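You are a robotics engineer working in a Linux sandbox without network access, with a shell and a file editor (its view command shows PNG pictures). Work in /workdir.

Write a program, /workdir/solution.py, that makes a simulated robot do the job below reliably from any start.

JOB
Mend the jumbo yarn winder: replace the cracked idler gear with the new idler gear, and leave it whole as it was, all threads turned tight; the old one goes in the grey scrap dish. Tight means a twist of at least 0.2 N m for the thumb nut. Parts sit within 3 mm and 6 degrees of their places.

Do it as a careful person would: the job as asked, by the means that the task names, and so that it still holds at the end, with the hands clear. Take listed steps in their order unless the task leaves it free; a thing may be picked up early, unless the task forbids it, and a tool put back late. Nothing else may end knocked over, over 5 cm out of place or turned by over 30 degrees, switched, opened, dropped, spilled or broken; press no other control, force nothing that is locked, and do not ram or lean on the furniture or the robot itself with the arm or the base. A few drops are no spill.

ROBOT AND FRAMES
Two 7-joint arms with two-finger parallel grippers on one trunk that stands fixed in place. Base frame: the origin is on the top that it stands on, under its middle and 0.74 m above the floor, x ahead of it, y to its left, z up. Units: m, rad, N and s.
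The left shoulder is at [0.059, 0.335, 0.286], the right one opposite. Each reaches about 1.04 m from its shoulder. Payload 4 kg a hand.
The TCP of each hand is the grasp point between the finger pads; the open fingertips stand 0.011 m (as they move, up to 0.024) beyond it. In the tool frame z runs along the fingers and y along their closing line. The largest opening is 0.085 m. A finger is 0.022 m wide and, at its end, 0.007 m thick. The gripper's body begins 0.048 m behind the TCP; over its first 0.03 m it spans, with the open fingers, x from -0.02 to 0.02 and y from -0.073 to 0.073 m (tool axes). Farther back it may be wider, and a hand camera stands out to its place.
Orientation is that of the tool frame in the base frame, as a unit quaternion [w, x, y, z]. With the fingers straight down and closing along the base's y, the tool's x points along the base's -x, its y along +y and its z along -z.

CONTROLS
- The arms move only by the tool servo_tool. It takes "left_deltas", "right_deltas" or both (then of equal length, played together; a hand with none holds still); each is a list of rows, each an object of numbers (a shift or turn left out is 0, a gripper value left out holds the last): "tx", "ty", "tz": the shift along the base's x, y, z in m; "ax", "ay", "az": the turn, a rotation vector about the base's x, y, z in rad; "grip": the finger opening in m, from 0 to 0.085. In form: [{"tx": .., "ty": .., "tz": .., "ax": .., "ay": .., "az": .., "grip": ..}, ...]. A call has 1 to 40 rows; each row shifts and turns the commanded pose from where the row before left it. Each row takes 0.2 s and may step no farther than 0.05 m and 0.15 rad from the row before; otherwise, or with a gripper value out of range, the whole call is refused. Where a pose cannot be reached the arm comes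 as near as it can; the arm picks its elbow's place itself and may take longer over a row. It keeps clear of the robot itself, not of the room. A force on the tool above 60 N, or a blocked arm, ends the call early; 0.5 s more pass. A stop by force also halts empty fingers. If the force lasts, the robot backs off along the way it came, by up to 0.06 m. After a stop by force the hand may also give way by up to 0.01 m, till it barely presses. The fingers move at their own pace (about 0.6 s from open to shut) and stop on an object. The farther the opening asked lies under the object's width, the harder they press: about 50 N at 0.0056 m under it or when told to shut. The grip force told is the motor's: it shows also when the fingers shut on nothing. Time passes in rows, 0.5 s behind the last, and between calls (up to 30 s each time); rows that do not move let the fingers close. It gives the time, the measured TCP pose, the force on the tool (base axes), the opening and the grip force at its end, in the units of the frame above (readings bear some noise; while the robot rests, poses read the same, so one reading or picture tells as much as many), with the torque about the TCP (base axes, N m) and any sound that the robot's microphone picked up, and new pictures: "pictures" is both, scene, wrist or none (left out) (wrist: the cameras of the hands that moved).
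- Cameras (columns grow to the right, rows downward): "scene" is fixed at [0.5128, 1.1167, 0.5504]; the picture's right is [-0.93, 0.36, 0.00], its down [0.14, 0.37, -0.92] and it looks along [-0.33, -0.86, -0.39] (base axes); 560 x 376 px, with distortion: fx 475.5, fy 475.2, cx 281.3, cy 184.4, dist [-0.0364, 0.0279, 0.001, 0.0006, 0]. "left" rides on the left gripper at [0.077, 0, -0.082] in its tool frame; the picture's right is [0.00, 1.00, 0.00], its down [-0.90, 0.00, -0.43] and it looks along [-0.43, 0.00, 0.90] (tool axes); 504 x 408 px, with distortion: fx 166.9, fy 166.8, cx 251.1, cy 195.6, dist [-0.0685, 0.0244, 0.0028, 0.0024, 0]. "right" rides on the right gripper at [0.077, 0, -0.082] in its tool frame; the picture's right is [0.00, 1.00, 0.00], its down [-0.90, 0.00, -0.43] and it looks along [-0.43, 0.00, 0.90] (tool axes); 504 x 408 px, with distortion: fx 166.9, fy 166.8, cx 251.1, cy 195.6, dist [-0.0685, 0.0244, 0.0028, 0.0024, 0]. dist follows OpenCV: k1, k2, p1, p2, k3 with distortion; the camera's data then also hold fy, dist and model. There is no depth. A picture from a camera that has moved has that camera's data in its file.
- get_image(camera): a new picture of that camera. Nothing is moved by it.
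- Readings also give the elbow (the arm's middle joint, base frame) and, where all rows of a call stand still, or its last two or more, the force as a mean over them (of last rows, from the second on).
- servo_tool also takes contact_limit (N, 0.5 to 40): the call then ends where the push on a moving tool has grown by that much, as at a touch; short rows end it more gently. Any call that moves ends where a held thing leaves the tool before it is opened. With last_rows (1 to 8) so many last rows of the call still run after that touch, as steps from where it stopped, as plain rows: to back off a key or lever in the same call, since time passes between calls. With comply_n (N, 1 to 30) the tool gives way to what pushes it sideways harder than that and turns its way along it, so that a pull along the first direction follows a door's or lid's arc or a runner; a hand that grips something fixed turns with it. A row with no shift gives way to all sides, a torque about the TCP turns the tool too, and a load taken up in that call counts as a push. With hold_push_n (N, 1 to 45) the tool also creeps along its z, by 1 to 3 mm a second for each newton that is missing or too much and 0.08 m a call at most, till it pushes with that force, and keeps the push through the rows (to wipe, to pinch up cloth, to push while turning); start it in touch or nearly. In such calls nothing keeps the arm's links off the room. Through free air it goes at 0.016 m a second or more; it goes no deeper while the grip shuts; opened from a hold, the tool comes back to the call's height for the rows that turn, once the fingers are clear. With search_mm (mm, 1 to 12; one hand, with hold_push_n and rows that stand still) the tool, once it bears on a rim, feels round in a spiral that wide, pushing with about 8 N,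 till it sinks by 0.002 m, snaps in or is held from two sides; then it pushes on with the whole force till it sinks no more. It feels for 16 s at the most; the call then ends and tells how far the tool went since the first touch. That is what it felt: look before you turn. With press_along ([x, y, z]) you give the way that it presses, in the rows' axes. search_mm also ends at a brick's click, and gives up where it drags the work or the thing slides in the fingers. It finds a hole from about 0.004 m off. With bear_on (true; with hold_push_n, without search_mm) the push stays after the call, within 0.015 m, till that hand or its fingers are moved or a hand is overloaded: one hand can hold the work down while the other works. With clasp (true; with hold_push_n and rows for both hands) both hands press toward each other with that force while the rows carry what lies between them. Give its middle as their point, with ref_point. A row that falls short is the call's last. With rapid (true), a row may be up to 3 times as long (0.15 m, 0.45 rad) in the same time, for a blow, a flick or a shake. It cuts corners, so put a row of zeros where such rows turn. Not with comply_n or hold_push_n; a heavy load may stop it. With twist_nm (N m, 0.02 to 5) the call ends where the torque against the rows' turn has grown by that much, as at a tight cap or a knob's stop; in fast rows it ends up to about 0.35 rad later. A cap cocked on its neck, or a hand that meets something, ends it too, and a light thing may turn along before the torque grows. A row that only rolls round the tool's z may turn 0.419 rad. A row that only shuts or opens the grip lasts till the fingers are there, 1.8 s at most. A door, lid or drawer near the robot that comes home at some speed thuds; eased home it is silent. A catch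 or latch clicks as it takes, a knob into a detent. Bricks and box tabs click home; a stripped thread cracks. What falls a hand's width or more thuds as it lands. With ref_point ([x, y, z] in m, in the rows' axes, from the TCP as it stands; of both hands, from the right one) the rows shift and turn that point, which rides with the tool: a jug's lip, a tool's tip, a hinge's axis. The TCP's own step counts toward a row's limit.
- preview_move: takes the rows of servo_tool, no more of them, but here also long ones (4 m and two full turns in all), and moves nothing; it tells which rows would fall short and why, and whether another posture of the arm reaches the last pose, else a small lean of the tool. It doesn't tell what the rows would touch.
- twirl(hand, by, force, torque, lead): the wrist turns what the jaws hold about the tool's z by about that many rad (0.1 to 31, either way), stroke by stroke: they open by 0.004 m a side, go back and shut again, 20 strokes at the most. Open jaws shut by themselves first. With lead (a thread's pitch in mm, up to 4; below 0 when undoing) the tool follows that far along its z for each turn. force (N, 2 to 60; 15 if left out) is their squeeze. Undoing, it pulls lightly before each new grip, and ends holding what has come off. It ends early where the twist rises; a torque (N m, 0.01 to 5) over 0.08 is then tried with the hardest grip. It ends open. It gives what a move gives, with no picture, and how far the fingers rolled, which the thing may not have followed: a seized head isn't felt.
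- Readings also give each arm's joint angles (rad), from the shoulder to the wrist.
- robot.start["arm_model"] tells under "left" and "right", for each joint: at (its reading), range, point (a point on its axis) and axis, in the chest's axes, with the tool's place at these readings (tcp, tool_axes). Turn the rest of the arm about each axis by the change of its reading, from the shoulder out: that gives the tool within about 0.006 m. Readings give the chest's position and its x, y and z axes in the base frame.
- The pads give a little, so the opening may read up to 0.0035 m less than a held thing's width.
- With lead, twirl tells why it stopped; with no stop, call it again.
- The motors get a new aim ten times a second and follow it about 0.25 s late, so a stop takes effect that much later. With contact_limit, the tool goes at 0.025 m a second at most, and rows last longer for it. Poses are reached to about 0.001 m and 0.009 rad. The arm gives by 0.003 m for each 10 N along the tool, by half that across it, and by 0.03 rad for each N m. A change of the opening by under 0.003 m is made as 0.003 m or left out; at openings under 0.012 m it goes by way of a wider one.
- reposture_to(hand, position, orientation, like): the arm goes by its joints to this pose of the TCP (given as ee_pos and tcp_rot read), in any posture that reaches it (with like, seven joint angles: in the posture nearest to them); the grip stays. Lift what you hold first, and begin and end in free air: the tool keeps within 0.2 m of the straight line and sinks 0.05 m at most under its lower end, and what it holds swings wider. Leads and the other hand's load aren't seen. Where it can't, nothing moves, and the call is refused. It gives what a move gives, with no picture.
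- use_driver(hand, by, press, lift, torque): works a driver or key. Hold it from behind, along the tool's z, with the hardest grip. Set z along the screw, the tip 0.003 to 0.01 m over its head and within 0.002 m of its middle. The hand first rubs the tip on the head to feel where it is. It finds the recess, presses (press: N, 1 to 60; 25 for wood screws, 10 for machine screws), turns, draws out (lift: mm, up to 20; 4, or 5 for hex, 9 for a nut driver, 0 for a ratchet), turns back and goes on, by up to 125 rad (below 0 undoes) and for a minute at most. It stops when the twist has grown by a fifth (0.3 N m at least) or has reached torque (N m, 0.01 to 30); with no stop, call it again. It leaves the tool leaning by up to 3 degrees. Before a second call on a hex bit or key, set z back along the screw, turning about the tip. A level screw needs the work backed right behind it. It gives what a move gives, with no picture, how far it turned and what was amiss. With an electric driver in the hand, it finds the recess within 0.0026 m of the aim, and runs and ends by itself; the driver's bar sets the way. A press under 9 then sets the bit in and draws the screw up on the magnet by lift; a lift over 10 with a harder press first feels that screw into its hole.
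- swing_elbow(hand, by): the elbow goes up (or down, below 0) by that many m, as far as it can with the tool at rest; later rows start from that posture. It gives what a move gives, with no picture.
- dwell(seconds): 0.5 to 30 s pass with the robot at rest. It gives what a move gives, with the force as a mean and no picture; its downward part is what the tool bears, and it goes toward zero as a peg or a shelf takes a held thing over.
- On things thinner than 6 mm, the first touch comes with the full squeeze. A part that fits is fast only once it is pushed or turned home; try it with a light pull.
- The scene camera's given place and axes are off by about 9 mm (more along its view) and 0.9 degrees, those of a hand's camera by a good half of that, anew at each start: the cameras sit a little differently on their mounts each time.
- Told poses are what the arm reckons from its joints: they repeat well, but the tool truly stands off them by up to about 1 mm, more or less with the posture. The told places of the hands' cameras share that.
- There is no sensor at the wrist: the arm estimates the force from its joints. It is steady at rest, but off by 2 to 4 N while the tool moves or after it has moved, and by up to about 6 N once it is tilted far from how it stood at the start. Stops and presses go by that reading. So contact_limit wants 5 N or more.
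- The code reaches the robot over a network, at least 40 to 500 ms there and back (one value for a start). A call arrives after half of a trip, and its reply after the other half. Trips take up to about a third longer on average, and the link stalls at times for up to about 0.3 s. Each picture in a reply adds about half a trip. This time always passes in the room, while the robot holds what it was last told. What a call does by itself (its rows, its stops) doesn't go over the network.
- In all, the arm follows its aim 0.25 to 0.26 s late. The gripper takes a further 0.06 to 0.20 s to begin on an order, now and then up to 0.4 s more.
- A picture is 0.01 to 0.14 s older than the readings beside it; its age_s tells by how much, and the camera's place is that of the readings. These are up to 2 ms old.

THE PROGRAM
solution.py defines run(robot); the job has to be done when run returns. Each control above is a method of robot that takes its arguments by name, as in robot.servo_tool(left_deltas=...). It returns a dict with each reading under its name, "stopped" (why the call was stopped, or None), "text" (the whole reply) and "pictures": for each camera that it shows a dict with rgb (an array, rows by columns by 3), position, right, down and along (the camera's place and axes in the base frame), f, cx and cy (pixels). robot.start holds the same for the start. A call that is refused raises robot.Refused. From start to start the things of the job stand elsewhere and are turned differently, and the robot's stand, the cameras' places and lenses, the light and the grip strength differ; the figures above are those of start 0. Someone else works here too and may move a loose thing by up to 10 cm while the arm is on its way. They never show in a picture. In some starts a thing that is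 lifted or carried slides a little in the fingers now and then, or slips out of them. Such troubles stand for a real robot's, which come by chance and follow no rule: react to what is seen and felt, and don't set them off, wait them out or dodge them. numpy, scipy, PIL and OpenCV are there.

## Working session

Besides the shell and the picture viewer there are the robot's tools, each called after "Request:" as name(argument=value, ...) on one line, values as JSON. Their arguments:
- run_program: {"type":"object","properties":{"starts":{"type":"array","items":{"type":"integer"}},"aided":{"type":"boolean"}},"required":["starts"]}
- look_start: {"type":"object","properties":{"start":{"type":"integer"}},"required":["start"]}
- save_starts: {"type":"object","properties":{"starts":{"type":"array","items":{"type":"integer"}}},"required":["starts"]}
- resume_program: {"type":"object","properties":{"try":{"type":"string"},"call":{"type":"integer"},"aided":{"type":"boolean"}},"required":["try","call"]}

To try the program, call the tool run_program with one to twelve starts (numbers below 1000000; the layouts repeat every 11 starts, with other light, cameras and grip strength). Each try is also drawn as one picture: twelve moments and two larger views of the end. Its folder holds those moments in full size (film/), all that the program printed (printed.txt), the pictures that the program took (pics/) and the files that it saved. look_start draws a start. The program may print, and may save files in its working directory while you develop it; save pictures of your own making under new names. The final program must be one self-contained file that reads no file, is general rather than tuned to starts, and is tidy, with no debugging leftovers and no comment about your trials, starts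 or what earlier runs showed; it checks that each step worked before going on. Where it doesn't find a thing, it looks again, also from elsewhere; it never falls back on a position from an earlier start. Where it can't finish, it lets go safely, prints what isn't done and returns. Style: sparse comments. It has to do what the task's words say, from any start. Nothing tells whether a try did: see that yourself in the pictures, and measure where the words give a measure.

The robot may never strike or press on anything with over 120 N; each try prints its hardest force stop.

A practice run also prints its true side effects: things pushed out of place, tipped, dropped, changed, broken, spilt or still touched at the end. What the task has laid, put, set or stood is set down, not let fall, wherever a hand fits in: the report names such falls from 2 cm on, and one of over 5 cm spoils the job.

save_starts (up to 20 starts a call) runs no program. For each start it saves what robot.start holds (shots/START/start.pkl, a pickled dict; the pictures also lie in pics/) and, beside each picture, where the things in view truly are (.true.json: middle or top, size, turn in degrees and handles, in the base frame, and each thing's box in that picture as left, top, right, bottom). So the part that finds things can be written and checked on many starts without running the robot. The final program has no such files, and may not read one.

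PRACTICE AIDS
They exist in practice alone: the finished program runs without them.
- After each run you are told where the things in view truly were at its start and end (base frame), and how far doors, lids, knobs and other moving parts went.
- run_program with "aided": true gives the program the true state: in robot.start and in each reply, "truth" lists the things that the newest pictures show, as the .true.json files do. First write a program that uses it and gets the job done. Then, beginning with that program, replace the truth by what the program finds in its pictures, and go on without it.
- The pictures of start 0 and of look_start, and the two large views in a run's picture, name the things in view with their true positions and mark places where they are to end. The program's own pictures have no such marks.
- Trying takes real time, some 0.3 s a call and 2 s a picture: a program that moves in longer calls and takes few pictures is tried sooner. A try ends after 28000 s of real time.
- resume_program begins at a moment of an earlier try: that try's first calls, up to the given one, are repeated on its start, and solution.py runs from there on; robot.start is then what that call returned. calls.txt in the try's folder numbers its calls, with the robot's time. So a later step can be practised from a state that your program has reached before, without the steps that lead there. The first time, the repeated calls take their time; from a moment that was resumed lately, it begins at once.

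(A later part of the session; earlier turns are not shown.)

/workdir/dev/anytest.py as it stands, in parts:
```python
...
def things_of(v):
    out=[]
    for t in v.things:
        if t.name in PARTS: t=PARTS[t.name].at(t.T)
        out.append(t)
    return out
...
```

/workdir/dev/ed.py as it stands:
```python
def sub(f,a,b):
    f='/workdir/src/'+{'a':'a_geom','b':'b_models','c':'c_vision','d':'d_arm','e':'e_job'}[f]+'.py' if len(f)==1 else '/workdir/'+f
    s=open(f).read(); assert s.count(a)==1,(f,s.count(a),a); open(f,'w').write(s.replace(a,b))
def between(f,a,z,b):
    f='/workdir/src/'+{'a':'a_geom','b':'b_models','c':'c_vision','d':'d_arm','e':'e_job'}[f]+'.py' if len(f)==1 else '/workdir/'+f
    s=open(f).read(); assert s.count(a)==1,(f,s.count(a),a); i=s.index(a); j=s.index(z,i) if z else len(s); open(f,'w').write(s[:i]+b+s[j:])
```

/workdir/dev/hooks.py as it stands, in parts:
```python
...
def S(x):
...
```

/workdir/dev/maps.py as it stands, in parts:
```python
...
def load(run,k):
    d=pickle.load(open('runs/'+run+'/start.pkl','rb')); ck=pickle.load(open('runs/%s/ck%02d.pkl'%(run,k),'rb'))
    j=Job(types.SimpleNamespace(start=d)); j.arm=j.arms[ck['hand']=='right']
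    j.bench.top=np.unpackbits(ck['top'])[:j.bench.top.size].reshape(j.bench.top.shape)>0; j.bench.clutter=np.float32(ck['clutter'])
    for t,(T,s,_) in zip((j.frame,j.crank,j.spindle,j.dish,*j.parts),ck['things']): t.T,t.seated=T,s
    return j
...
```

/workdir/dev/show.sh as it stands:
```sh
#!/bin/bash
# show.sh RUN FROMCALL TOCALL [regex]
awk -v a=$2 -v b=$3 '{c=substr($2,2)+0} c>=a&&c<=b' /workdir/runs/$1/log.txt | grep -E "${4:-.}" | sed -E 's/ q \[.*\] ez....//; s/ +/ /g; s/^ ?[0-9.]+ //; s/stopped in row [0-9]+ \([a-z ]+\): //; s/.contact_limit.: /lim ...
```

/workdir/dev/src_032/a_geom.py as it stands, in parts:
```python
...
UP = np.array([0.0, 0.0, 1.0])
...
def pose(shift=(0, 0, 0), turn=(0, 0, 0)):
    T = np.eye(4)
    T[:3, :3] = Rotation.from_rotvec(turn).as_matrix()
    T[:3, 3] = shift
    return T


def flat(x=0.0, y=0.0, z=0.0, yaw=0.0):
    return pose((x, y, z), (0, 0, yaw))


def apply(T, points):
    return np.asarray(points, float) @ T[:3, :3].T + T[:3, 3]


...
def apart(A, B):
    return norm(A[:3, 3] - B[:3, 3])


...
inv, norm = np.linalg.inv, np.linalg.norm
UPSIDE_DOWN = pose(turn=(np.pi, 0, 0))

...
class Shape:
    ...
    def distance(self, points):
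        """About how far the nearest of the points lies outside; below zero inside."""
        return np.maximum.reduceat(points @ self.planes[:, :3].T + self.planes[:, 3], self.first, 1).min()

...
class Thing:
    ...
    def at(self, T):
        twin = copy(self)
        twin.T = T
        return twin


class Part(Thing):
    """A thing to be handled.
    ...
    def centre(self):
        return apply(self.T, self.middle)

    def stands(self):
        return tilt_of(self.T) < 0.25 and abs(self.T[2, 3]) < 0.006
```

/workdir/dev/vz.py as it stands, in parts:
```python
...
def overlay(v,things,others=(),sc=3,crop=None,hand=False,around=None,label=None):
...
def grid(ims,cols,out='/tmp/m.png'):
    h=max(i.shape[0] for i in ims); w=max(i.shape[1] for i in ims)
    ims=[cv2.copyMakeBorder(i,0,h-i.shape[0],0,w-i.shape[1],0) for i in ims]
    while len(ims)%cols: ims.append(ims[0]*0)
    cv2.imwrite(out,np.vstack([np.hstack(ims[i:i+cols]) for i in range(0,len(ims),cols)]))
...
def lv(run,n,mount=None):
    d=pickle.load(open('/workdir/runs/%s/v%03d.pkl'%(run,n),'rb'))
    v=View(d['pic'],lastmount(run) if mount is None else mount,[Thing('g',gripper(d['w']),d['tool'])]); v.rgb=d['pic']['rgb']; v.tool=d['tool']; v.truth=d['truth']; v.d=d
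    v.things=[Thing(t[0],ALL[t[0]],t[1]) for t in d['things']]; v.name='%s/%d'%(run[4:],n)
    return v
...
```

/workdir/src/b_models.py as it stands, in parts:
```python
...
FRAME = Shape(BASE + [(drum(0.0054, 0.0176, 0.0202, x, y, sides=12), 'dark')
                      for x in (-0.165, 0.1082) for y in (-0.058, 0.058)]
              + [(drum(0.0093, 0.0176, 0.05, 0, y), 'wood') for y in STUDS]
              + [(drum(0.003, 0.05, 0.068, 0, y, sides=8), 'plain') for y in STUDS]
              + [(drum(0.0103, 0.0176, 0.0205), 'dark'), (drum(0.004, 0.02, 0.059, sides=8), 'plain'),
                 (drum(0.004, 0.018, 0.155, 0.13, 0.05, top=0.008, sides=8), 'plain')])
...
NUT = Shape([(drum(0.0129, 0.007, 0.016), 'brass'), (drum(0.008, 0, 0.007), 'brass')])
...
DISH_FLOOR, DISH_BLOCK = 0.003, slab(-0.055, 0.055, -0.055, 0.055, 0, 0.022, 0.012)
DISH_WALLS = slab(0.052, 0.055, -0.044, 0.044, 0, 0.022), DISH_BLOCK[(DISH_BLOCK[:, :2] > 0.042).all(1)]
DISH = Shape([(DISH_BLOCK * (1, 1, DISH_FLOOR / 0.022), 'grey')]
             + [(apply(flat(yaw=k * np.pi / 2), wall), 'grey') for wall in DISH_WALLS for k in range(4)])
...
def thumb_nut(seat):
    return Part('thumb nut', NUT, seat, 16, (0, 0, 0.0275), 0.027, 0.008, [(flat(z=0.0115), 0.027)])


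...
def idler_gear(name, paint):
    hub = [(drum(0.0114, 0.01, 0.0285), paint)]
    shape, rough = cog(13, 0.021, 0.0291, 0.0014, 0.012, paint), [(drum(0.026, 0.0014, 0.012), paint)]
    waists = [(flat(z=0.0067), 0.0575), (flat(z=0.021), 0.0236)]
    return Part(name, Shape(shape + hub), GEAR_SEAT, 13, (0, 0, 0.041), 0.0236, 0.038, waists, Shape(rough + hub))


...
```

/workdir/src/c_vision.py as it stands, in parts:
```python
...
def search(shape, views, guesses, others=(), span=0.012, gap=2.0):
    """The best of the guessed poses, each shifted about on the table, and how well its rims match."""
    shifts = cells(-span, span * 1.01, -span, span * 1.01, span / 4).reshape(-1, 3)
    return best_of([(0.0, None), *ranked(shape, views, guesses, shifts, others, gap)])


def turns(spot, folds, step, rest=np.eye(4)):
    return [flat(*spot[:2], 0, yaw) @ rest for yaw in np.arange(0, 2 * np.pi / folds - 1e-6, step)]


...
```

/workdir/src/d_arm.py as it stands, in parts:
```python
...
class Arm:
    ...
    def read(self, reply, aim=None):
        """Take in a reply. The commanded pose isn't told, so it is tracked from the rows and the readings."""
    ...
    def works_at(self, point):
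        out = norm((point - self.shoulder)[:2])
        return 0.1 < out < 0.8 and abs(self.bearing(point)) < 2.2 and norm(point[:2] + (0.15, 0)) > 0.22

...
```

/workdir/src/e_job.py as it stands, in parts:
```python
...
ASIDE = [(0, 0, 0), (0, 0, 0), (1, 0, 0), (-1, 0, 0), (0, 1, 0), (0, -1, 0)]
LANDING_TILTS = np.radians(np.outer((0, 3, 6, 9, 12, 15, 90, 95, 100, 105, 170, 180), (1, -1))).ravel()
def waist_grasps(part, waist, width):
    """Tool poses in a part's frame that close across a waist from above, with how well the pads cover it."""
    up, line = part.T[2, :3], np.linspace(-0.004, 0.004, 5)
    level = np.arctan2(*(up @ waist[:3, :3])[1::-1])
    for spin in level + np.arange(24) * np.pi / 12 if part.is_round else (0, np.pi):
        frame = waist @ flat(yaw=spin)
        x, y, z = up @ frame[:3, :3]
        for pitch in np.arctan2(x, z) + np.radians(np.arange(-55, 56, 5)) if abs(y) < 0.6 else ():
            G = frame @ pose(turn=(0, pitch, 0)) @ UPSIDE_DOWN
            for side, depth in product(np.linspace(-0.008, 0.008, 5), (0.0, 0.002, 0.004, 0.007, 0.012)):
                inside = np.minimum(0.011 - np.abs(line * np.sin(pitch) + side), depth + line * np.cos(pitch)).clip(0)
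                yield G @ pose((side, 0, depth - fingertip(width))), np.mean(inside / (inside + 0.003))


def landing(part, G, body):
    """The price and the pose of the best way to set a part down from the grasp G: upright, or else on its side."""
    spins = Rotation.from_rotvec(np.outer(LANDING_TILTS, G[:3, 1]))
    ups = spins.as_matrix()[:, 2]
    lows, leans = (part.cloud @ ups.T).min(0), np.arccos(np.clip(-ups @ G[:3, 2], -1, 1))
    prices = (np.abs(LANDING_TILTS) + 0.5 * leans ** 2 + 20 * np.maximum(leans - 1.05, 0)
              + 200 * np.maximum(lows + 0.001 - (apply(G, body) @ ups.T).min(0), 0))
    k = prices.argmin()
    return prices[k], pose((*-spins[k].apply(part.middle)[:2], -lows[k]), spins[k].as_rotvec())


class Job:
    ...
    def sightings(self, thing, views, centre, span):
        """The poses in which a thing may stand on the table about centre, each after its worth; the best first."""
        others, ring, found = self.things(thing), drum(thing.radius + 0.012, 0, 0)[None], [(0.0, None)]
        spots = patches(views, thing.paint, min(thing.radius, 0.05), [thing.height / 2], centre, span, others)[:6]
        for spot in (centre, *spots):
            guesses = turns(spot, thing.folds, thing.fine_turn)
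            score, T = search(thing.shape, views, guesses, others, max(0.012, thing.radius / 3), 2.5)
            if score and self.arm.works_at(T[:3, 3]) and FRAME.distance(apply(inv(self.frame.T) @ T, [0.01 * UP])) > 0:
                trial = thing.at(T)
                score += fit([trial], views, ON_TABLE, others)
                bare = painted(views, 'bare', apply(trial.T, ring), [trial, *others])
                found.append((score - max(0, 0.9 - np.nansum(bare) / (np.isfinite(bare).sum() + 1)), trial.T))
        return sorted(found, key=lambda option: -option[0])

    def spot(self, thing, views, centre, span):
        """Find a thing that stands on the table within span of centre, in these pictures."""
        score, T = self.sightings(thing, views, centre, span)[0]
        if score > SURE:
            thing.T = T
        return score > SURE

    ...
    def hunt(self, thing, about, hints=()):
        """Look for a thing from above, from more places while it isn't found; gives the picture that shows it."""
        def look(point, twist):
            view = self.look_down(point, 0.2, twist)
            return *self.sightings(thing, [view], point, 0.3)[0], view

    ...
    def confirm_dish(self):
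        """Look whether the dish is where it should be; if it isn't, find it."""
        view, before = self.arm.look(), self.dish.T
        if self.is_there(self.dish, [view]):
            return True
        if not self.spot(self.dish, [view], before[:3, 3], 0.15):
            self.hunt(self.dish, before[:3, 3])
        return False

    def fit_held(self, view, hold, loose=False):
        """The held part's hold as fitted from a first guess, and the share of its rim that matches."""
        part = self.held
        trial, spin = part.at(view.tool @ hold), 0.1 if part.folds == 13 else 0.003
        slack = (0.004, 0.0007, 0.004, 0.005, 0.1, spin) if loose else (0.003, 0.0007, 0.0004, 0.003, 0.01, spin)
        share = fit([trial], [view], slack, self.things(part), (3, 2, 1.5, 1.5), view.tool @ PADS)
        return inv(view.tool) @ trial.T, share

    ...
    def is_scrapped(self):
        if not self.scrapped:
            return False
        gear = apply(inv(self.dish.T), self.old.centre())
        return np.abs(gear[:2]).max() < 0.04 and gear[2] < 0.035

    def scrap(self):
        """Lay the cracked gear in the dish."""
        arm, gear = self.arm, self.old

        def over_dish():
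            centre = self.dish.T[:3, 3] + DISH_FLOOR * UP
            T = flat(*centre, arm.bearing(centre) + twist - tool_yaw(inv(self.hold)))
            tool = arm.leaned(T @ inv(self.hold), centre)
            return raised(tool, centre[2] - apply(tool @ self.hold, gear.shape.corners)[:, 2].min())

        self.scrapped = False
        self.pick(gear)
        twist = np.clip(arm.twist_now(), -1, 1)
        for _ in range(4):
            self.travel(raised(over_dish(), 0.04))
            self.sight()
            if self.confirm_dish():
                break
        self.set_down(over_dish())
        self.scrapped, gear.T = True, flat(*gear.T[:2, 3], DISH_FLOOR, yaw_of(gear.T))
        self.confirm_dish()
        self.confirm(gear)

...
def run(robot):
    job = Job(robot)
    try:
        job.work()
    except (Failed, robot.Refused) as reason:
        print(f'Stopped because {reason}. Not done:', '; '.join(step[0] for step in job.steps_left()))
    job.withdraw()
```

```bash
cd /workdir && dev/show.sh 040_start50 178 189 'fit|servo|OFF'; grep OFF runs/040_start50/log.txt | cut -c1-170; grep -A200 '> inspect' runs/040_start50/log.txt | grep 'fit' | tail -7 | sed -E 's/ +/ /g' | cut -c1-190; dev/show.sh 040_start212 298 324 'any_pose|fit |OFF|left the' | tail -5; dev/py -c "
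from maps import *
r='040_start212'; v=lv(r,64); t=[t for t in lv(r,66).things if t.name=='thumb nut']; j=load(r,max(int(f[-6:-4]) for f in glob.glob('runs/'+r+'/ck*')))
n=[n for n in j.nuts if not n.stands()]
ims=[overlay(lv(r,k),n,sc=3,around=60) for k in (63,65)]
r='040_start50'; ims.append(overlay(lv(r,57),[t for t in lv(r,57).things if t.name=='cracked gear'],sc=2,around=90))
grid(ims,3)"
```

```text
c178 . servo 15 {lim20} (219.0 535.7 105.2 y-90.2 t0.2) w23.7 g46 F [0.5, 0.2, -3.0] Tz 0.08 
c179 . servo 14 (294.2 346.1 85.5 y-90.7 t10.7) w23.7 g46 F [1.0, 0.9, -1.3] Tz 0.15 
c180 . servo 11 (184.0 259.3 90.3 y-85.8 t18.5) w23.7 g46 F [2.7, -0.4, -2.1] Tz -0.04 
c181 fit cracked gear [v26] (172.5 266.6 51.0 y91.4 t18.5) -> (172.3 266.3 51.1 y91.9 t18.5) share 0.82 TRUE d=[1.4 1.3 0.3] y92 t19 
c181 fit cracked gear [v26] (172.5 268.0 51.7 y89.7 t22.3) -> (173.0 265.3 53.2 y91.3 t20.1) share 0.80 TRUE d=[ 2.1 -0.5 2.3] y92 t19 
c182 fit scrap dish [v27] (173.0 265.7 0.0 y84.3 t0.0) -> (173.2 262.2 0.3 y87.4 t0.0) share 0.70 TRUE d=[ 1.2 35.2 0.3] y-93 t0 
c183 . servo 2 (183.7 255.2 69.4 y-86.8 t18.0) w23.7 g46 F [0.4, 0.1, -0.9] Tz -0.04 
c184 . servo 14 {lim6} (183.9 255.4 64.6 y-86.6 t17.9) w23.7 g46 F [0.3, -0.8, -0.9] Tz 0.03 the force on the tool changed by as much as was asked; the commanded pose now lies on the row's l
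c185 . servo 12 {lim8} (184.3 254.9 63.6 y-86.6 t17.9) w23.7 g46 F [0.4, 0.1, -0.4] Tz -0.08 the force on the tool changed by as much as was asked; the commanded pose now lies on the row's l
c186 . servo 1 (184.3 255.6 63.7 y-87.1 t17.9) w35.6 g0 F [0.6, 0.0, -0.2] Tz -0.23 
c187 . servo 8 (183.6 255.5 129.3 y-87.1 t17.9) w35.6 g0 F [0.1, -0.5, -1.9] Tz 0.11 
c188 # OFF scrap dish [ -1.2 -35.2 -0.3] tool [34.8 2.9 -5. ] tilt 0 believed 0 v28
c188 # OFF cracked gear [ 3.5 -7.3 10. ] tool [ 5.5 -0.5 -11.7] tilt 21 believed 0 v28
c188 fit scrap dish [v28] (173.2 262.2 0.3 y87.4 t0.0) -> (173.0 260.0 0.5 y87.6 t0.0) share 0.52 TRUE d=[ 1. 33. 0.5] y-93 t0 
c189 # OFF scrap dish [ -1. -33. -0.5] tool [32.6 2.6 -4.5] tilt 0 believed 0 v29
c189 fit cracked gear [v29] (173.5 262.0 3.0 y91.1 t0.0) -> (177.3 263.2 3.0 y92.5 t0.0) share 0.52 TRUE d=[ 0.3 8.5 -10. ] y91 t21 
c189 fit scrap dish [v29] (173.0 260.0 0.5 y87.6 t0.0) -> (172.9 254.1 0.7 y87.5 t0.0) share 0.53 TRUE d=[ 0.9 27.1 0.7] y-93 t0 
c189 fit new gear [v29] (303.7 287.1 -0.0 y15.1 t0.0) -> (305.7 288.9 -0.0 y15.2 t0.0) share 0.84 TRUE d=[-1. 2. 0.9] y43 t0 
c189 > attempt fit_gear 
c189 > fit_gear 
  41.4 c15         # OFF scrap dish  [ -1.  -38.7  -0. ] tool [-8.5 37.8 -0. ] tilt 0 believed 0 v4
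 376.2 c165         # OFF gear bridge held [ 1.   1.  -1.7] tool [ 0.3 -1.4  1.7] tilt 4 believed 0 v22
 414.4 c188       # OFF scrap dish  [ -1.2 -35.2  -0.3] tool [34.8  2.9 -5. ] tilt 0 believed 0 v28
 414.4 c188       # OFF cracked gear  [ 3.5 -7.3 10. ] tool [  5.5  -0.5 -11.7] tilt 21 believed 0 v28
 414.4 c189       # OFF scrap dish  [ -1.  -33.   -0.5] tool [32.6  2.6 -4.5] tilt 0 believed 0 v29
 421.4 c192       # OFF cracked gear  [-0.3 -8.5 10. ] tool [  0.4   8.5 -10. ] tilt 21 believed 0 v30
 887.5 c418       # OFF scrap dish  [ -1.3 -28.1  -0.5] tool [13.7 24.6  0.5] tilt 0 believed 0 v57
 875.9 c412 fit gear bridge [v51,v52,v53,v54] (219.3 536.2 49.8 y90.2 t0.0) -> (219.4 535.7 50.2 y90.4 t0.5) share 0.84 TRUE d=[-0.7 -1. 0.3] y90 t0 
 875.9 c412 fit thumb nut [v51,v52,v53,v54] (269.3 536.6 60.0 y90.4 t0.0) -> (269.3 536.4 59.2 y90.8 t0.1) share 0.78 TRUE d=[-0.7 -0.6 -0.8] y-145 t0 
 875.9 c412 fit thumb nut [v51,v52,v53,v54] (169.3 535.9 60.0 y90.4 t0.0) -> (169.3 535.7 58.9 y90.6 t0.0) share 0.74 TRUE d=[-0.7 -1.3 -1.1] y-131 t0 
 875.9 c412 fit winding head [v51,v52,v53,v54] (219.3 582.8 63.0 y106.9 t0.0) -> (220.1 582.1 63.2 y106.4 t0.8) share 0.69 TRUE d=[-0.8 -0.4 -0.3] y108 t0 
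 887.5 c417 fit scrap dish [v56] (173.0 260.0 0.5 y87.6 t0.0) -> (173.3 255.1 0.5 y86.6 t0.0) share 0.51 TRUE d=[ 1.3 28.1 0.5] y-93 t0 
 887.5 c418 fit cracked gear [v57] (177.3 263.2 3.0 y92.5 t0.0) -> (178.6 260.1 3.0 y90.7 t0.0) share 0.66 TRUE d=[ 1.6 5.5 -10. ] y91 t21 
 887.5 c418 fit scrap dish [v57] (173.3 255.1 0.5 y86.6 t0.0) -> (173.3 254.6 0.6 y86.2 t0.0) share 0.54 TRUE d=[ 1.3 27.6 0.6] y-93 t0 
c313 # any_pose thumb nut [v59,v60,v61,v62] [0.2744 0.0249 0.085 ] -1.73 [0.2711 0.0098 0.0788] tilt 125 TRUE d=[ -85. -146.6 71. ] y119 t0
c313 # any_pose thumb nut [v59,v60,v61,v62] [0.2904 0.0449 0.1 ] -2.14 [0.2847 0.0385 0.0912] tilt 123 TRUE d=[ -71.6 -117.5 83.6] y119 t0
c313 # any_pose thumb nut [v59,v60,v61,v62] [0.4664 0.0249 0.085 ] -0.08 [0.465 0.0265 0.0835] tilt 0 TRUE d=[ 108.8 -129.4 75.1] y119 t0
c313 # any_pose thumb nut [v59,v60,v61,v62] [0.5384 0.3249 0.05 ] -0.39 [0.5221 0.3412 0.0448] tilt 86 TRUE d=[21.4 -6.5 30.6] y29 t90
c324 # any_pose thumb nut [v63,v64,v65,v66] [0.5033 0.3424 0.015 ] 0.83 [0.5016 0.3472 0.0142] tilt 95 TRUE d=[ 0.3 -0.5 0.4] y29 t90
```

View /tmp/m.png

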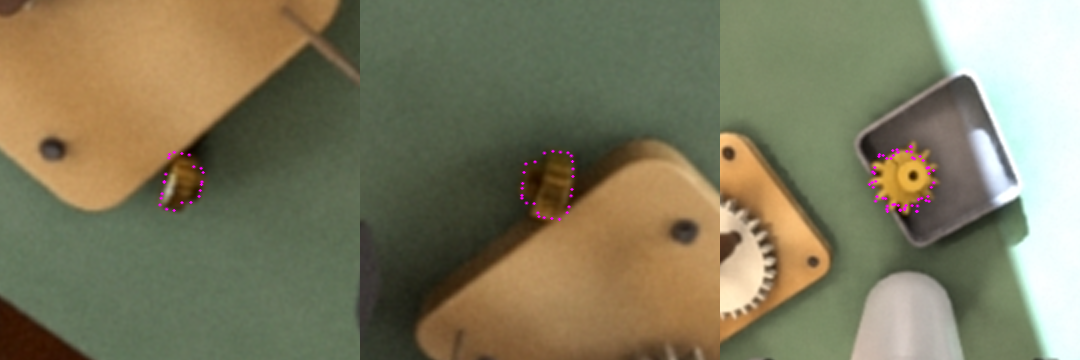

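```bash
cd /workdir && cat > /tmp/e1.py <<'E'
from ed import *
sub('b',"""    return Part('thumb nut', NUT, seat, 16, (0, 0, 0.0275), 0.027, 0.008, [(flat(z=0.0115), 0.027)])""",
"""    waists = [(flat(z=0.0115), 0.027), (flat(z=0.008) @ END_TO_END, 0.016)]
    return Part('thumb nut', NUT, seat, 16, (0, 0, 0.0275), 0.027, 0.008, waists)""")
sub('b',"(flat(z=0.021), 0.0236)]","(flat(z=0.021), 0.0236), (flat(z=0.0143) @ END_TO_END, 0.0285)]")
sub('a',"UPSIDE_DOWN = pose(turn=(np.pi, 0, 0))","UPSIDE_DOWN, END_TO_END = pose(turn=(np.pi, 0, 0)), pose(turn=(np.pi / 2, 0, 0))")
sub('e',"if part.is_round else (0, np.pi):","if part.is_round and waist[2, 2] > 0.5 else (0, np.pi):")
sub('e',"np.outer(LANDING_TILTS, G[:3, 1]))","np.outer(LANDING_TILTS, G[:3, 1] if abs(G[2, 1]) < 0.5 else G[:3, 0]))")
between('e',"            guesses = turns(spot, thing.folds, thing.fine_turn)\n            score","                trial = thing.at(T)\n                score +=",'''            score, T = search(thing.shape, views, turns(spot, thing.folds, thing.fine_turn), others, reach, 2.5)
            if score and self.arm.works_at(T[:3, 3]) and FRAME.distance(apply(inv(self.frame.T) @ T, [0.01 * UP])) > 0:
                slides = [T @ pose(1.6 * reach * np.array(way)) for way in ASIDE[1:]]
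                score, T = search(thing.shape, views, slides, others, reach, 2.5)
''')
sub('e',"        for spot in (centre, *spots):\n            score","        reach = max(0.012, thing.radius / 3)\n        for spot in (centre, *spots):\n            score")
between('e',"        view, before = self.arm.look(), self.dish.T","    def fit_held",'''        before = self.dish.T
        if not self.spot(self.dish, [self.arm.look()], before[:3, 3], 0.15):
            self.hunt(self.dish, before[:3, 3])
            return False
        return apart(self.dish.T, before) < 0.01

''')
between('e',"        gear = apply(inv(self.dish.T), self.old.centre())","    def scrap",'''        gear = apply(inv(self.dish.T) @ self.old.T, self.old.cloud)
        return np.abs(gear[:, :2]).max() < 0.055 and gear[:, 2].min() < 0.008

''')
E
dev/py /tmp/e1.py; cat > dev/dish.py <<'E'
from anytest import *
import types,maps
def one(run):
    j=maps.load(run,1); st=pickle.load(open('runs/'+run+'/start.pkl','rb')); out=run[:3]+run[9:].rjust(4)
    ns=[int(n) for n in re.findall(r'> confirm_dish.*?look (\d+)',open('runs/'+run+'/log.txt').read(),re.S)]
    for nn in [range(4)]+[[n] for n in ns[:1]+ns[-2:]]:
        V=[lv(run,n) for n in nn]
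        if MIX:
            for v in V: v.paint['grey']=v.paint['grey']+v.paint['dark']
        x=[x for x in V[0].truth+st['truth'] if x['name']=='grey scrap dish'][0]; p=np.array(x.get('centre') or x['top'])
        if len(V)>1: S=j.sightings(j.dish,V,j.frame.T[:3,3],.6)
        else:
            th=things_of(V[0]); j.things=lambda *a:[t for t in th if t.name!='scrap dish']; S=j.sightings(j.dish,V,th[3].T[:3,3],.15)
        out+=' %.2f/%.2f'%tuple(max([s for s,T in S if T is not None and (norm(T[:2,3]-p[:2])<.008)==k],default=0) for k in (1,0))
    return out.ljust(48)
cv2.setNumThreads(1); MIX=int(sys.argv[1])
with Pool(2) as p: print('\n'.join(p.map(one,[r[5:] for r in sys.argv[2:]],1)))
E
R="runs/040* runs/037_start{133,141,16,210,216,37} runs/032_start13[1679]"; eval dev/py dev/dish.py 0 $R > /tmp/d0; eval dev/py dev/dish.py 1 $R > /tmp/d1;  paste /tmp/d0 <(cut -c8- /tmp/d1)
```

```text
040 200 1.31/0.00 1.62/1.36 1.68/0.00 1.70/0.00 	 1.54/-0.40 1.64/0.00 1.71/0.00 1.74/0.00
040 204 1.23/0.00 1.66/0.00 1.70/0.00 1.71/0.00 	 1.69/0.00 1.65/0.00 1.69/0.00 1.75/0.00 
040 211 1.29/0.00 1.55/0.00 1.66/0.00 1.69/0.00 	 1.69/-0.47 1.56/0.00 1.65/0.00 1.74/0.00
040 212 0.00/0.53 0.58/0.58 0.58/0.58 0.74/0.00 	 0.00/1.04 0.78/0.54 0.78/0.54 0.00/0.60 
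040 311 1.08/0.15 1.64/0.00 1.67/0.00 1.74/0.00 	 1.25/0.49 1.66/0.00 1.71/0.00 1.78/0.00 
040  50 0.00/0.90 0.00/1.30 1.43/0.00 1.39/0.00 	 1.47/0.00 0.00/1.30 1.40/0.00 1.33/0.00 
037 133 1.22/0.00 1.62/0.00 1.63/0.00 1.69/0.00 	 1.61/0.00 1.65/0.00 1.71/0.00 1.78/0.00 
037 141 1.01/0.00 1.29/0.05 1.36/0.09 1.50/0.00 	 1.13/-0.27 1.43/0.30 1.24/0.44 1.54/0.00
037  16 0.87/0.00 1.55/0.00 1.59/0.00 1.70/0.00 	 1.40/0.00 1.49/0.00 1.60/0.00 1.70/0.00 
037 210 1.51/0.00 1.51/0.00 1.52/0.00 1.66/0.00 	 1.70/-0.20 1.51/0.00 1.61/0.00 1.77/0.00
037 216 1.24/-0.09 1.56/0.00 1.66/0.00 1.74/0.00	 1.55/0.00 1.65/0.00 1.69/0.00 1.76/0.00 
037  37 1.24/0.00 1.44/0.00 1.57/0.00 1.64/0.00 	 1.27/0.48 1.41/0.19 1.52/0.00 1.59/0.00 
032 131 1.02/0.30 1.60/0.00 1.67/0.00 1.75/0.00 	 1.38/0.19 1.52/0.00 1.67/0.00 1.77/0.00 
032 136 1.45/0.00 1.50/0.00 1.50/0.00 1.65/0.00 	 1.61/-0.29 1.59/0.00 1.59/0.00 1.66/0.00
032 137 0.88/0.02 1.63/0.00 1.64/0.00 1.73/0.00 	 1.41/-0.27 1.67/0.00 1.68/0.00 1.76/0.00
032 139 1.36/-0.01 1.62/0.00 1.66/0.00 1.74/0.00	 1.40/0.14 1.59/0.00 1.69/0.00 1.75/0.00 
```

```bash
cd /workdir && cat > /tmp/v.py <<'E'
from anytest import *
import maps
ims=[]
for run in ('040_start212','040_start50'):
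    j=maps.load(run,1); ns=[int(n) for n in re.findall(r'> confirm_dish.*?look (\d+)',open('runs/'+run+'/log.txt').read(),re.S)]; print(ns)
    for nn in [range(4)]*(run[-2:]=='12')+[[n] for n in (ns+[ns[0]+1,4,5] if run[-2:]=='12' else ns[:1])]:
        V=[lv(run,n) for n in nn]
        for v in V: v.paint['grey']=v.paint['grey']+v.paint['dark']
        if len(V)>1: S=j.sightings(j.dish,V,j.frame.T[:3,3],.6)
        else:
            th=things_of(V[0]); j.things=lambda *a:[t for t in th if t.name!='scrap dish']; S=j.sightings(j.dish,V,j.dish.T[:3,3],.15)
        ims.append(cv2.resize(overlay(V[0],[j.dish.at(S[0][1])] if S[0][0] else [],sc=1,label='%s %.2f'%(nn[0],S[0][0])),None,fx=.8,fy=.8,interpolation=cv2.INTER_AREA))
grid(ims,4)
E
dev/py /tmp/v.py
```

```text
[33, 34]
[27, 28, 56]
```

View /tmp/m.png

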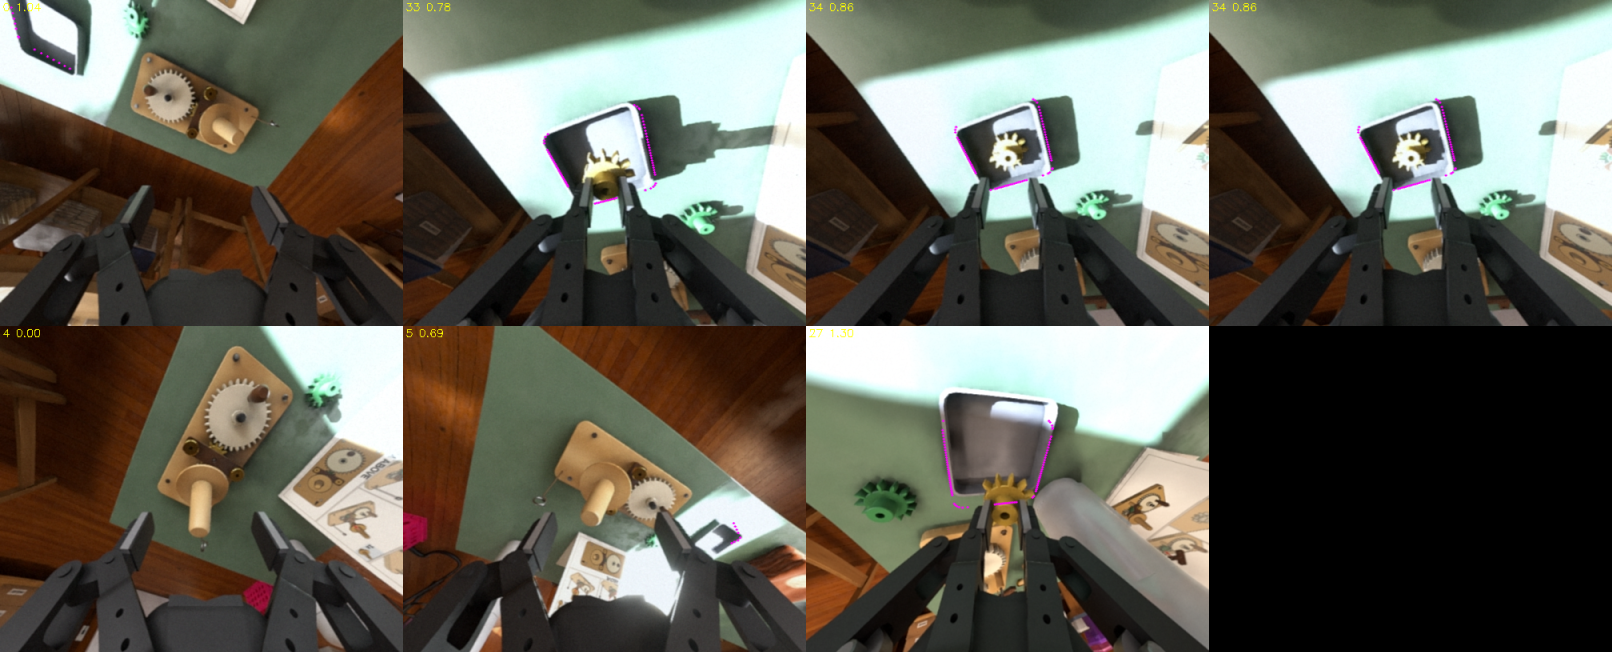

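```bash
cd /workdir && dev/py -c "
from ed import *
sub('b',\"(DISH_BLOCK * (1, 1, DISH_FLOOR / 0.022), 'grey')\",\"(DISH_BLOCK * (0.96, 0.96, DISH_FLOOR / 0.022), 'grey')\")
sub('c',\"        self.paint['bare'] =\",\"        self.paint['grey'] += self.paint['dark']\n        self.paint['bare'] =\")"
R="runs/040* runs/037_start{141,16,37} runs/032_start13[19]"; eval dev/py dev/dish.py 0 $R > /tmp/d0; sed -i "s|DISH_FLOOR / 0.022), 'grey')|DISH_FLOOR / 0.022), 'plain')|" src/b_models.py; eval dev/py dev/dish.py 0 $R > /tmp/d1;  paste /tmp/d0 <(cut -c8- /tmp/d1)
```

```text
040 200 1.67/-0.29 1.66/0.00 1.71/0.00 1.75/0.00	
040 204 1.57/0.00 1.69/0.00 1.72/0.00 1.74/0.00 	
040 211 1.57/-0.32 1.51/0.00 1.65/0.00 1.73/0.00	
040 212 0.00/0.92 1.01/0.00 1.01/0.00 0.82/0.67 	
040 311 1.49/0.37 1.65/0.00 1.73/0.00 1.78/0.00 	
040  50 1.39/0.00 1.44/0.00 1.17/0.00 1.32/0.00 	
037 141 1.00/-0.48 1.38/1.15 1.20/-0.15 1.53/0.00	
037  16 1.33/0.00 1.50/0.00 1.62/0.00 1.70/0.00 	
037  37 1.33/0.45 1.50/0.27 1.57/0.00 1.59/0.00 	
032 131 1.41/0.05 1.38/0.00 1.71/0.00 1.77/0.00 	
032 139 1.55/0.12 1.56/0.00 1.72/0.00 1.75/0.00 	multiprocessing.pool.RemoteTraceback: 
"""
Traceback (most recent call last):
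  File "/workdir/dev/dish.py", line 11, in one
    if len(V)>1: S=j.sightings(j.dish,V,j.frame.T[:3,3],.6)
                   ~~~~~~~~~~~^^^^^^^^^^^^^^^^^^^^^^^^^^^^^
  File "/workdir/src/e_job.py", line 220, in sightings
    spots = patches(views, thing.paint, min(thing.radius, 0.05), [thing.height / 2], centre, span, others)[:6]
            ~~~~~~~^^^^^^^^^^^^^^^^^^^^^^^^^^^^^^^^^^^^^^^^^^^^^^^^^^^^^^^^^^^^^^^^^^^^^^^^^^^^^^^^^^^^^^^
  File "/workdir/src/c_vision.py", line 183, in patches
    maps = painted(views, paint, grid + height * UP, others)
  File "/workdir/src/c_vision.py", line 174, in painted
    sample(view.paint[paint], view.project(points)), np.nan) for view in views]
           ~~~~~~~~~~^^^^^^^
KeyError: np.str_('plain')
"""

The above exception was the direct cause of the following exception:

Traceback (most recent call last):
  File "/workdir/dev/dish.py", line 17, in <module>
    with Pool(2) as p: print('\n'.join(p.map(one,[r[5:] for r in sys.argv[2:]],1)))
                                       ~~~~~^^^^^^^^^^^^^^^^^^^^^^^^^^^^^^^^^^^^^
KeyError: np.str_('plain')
```

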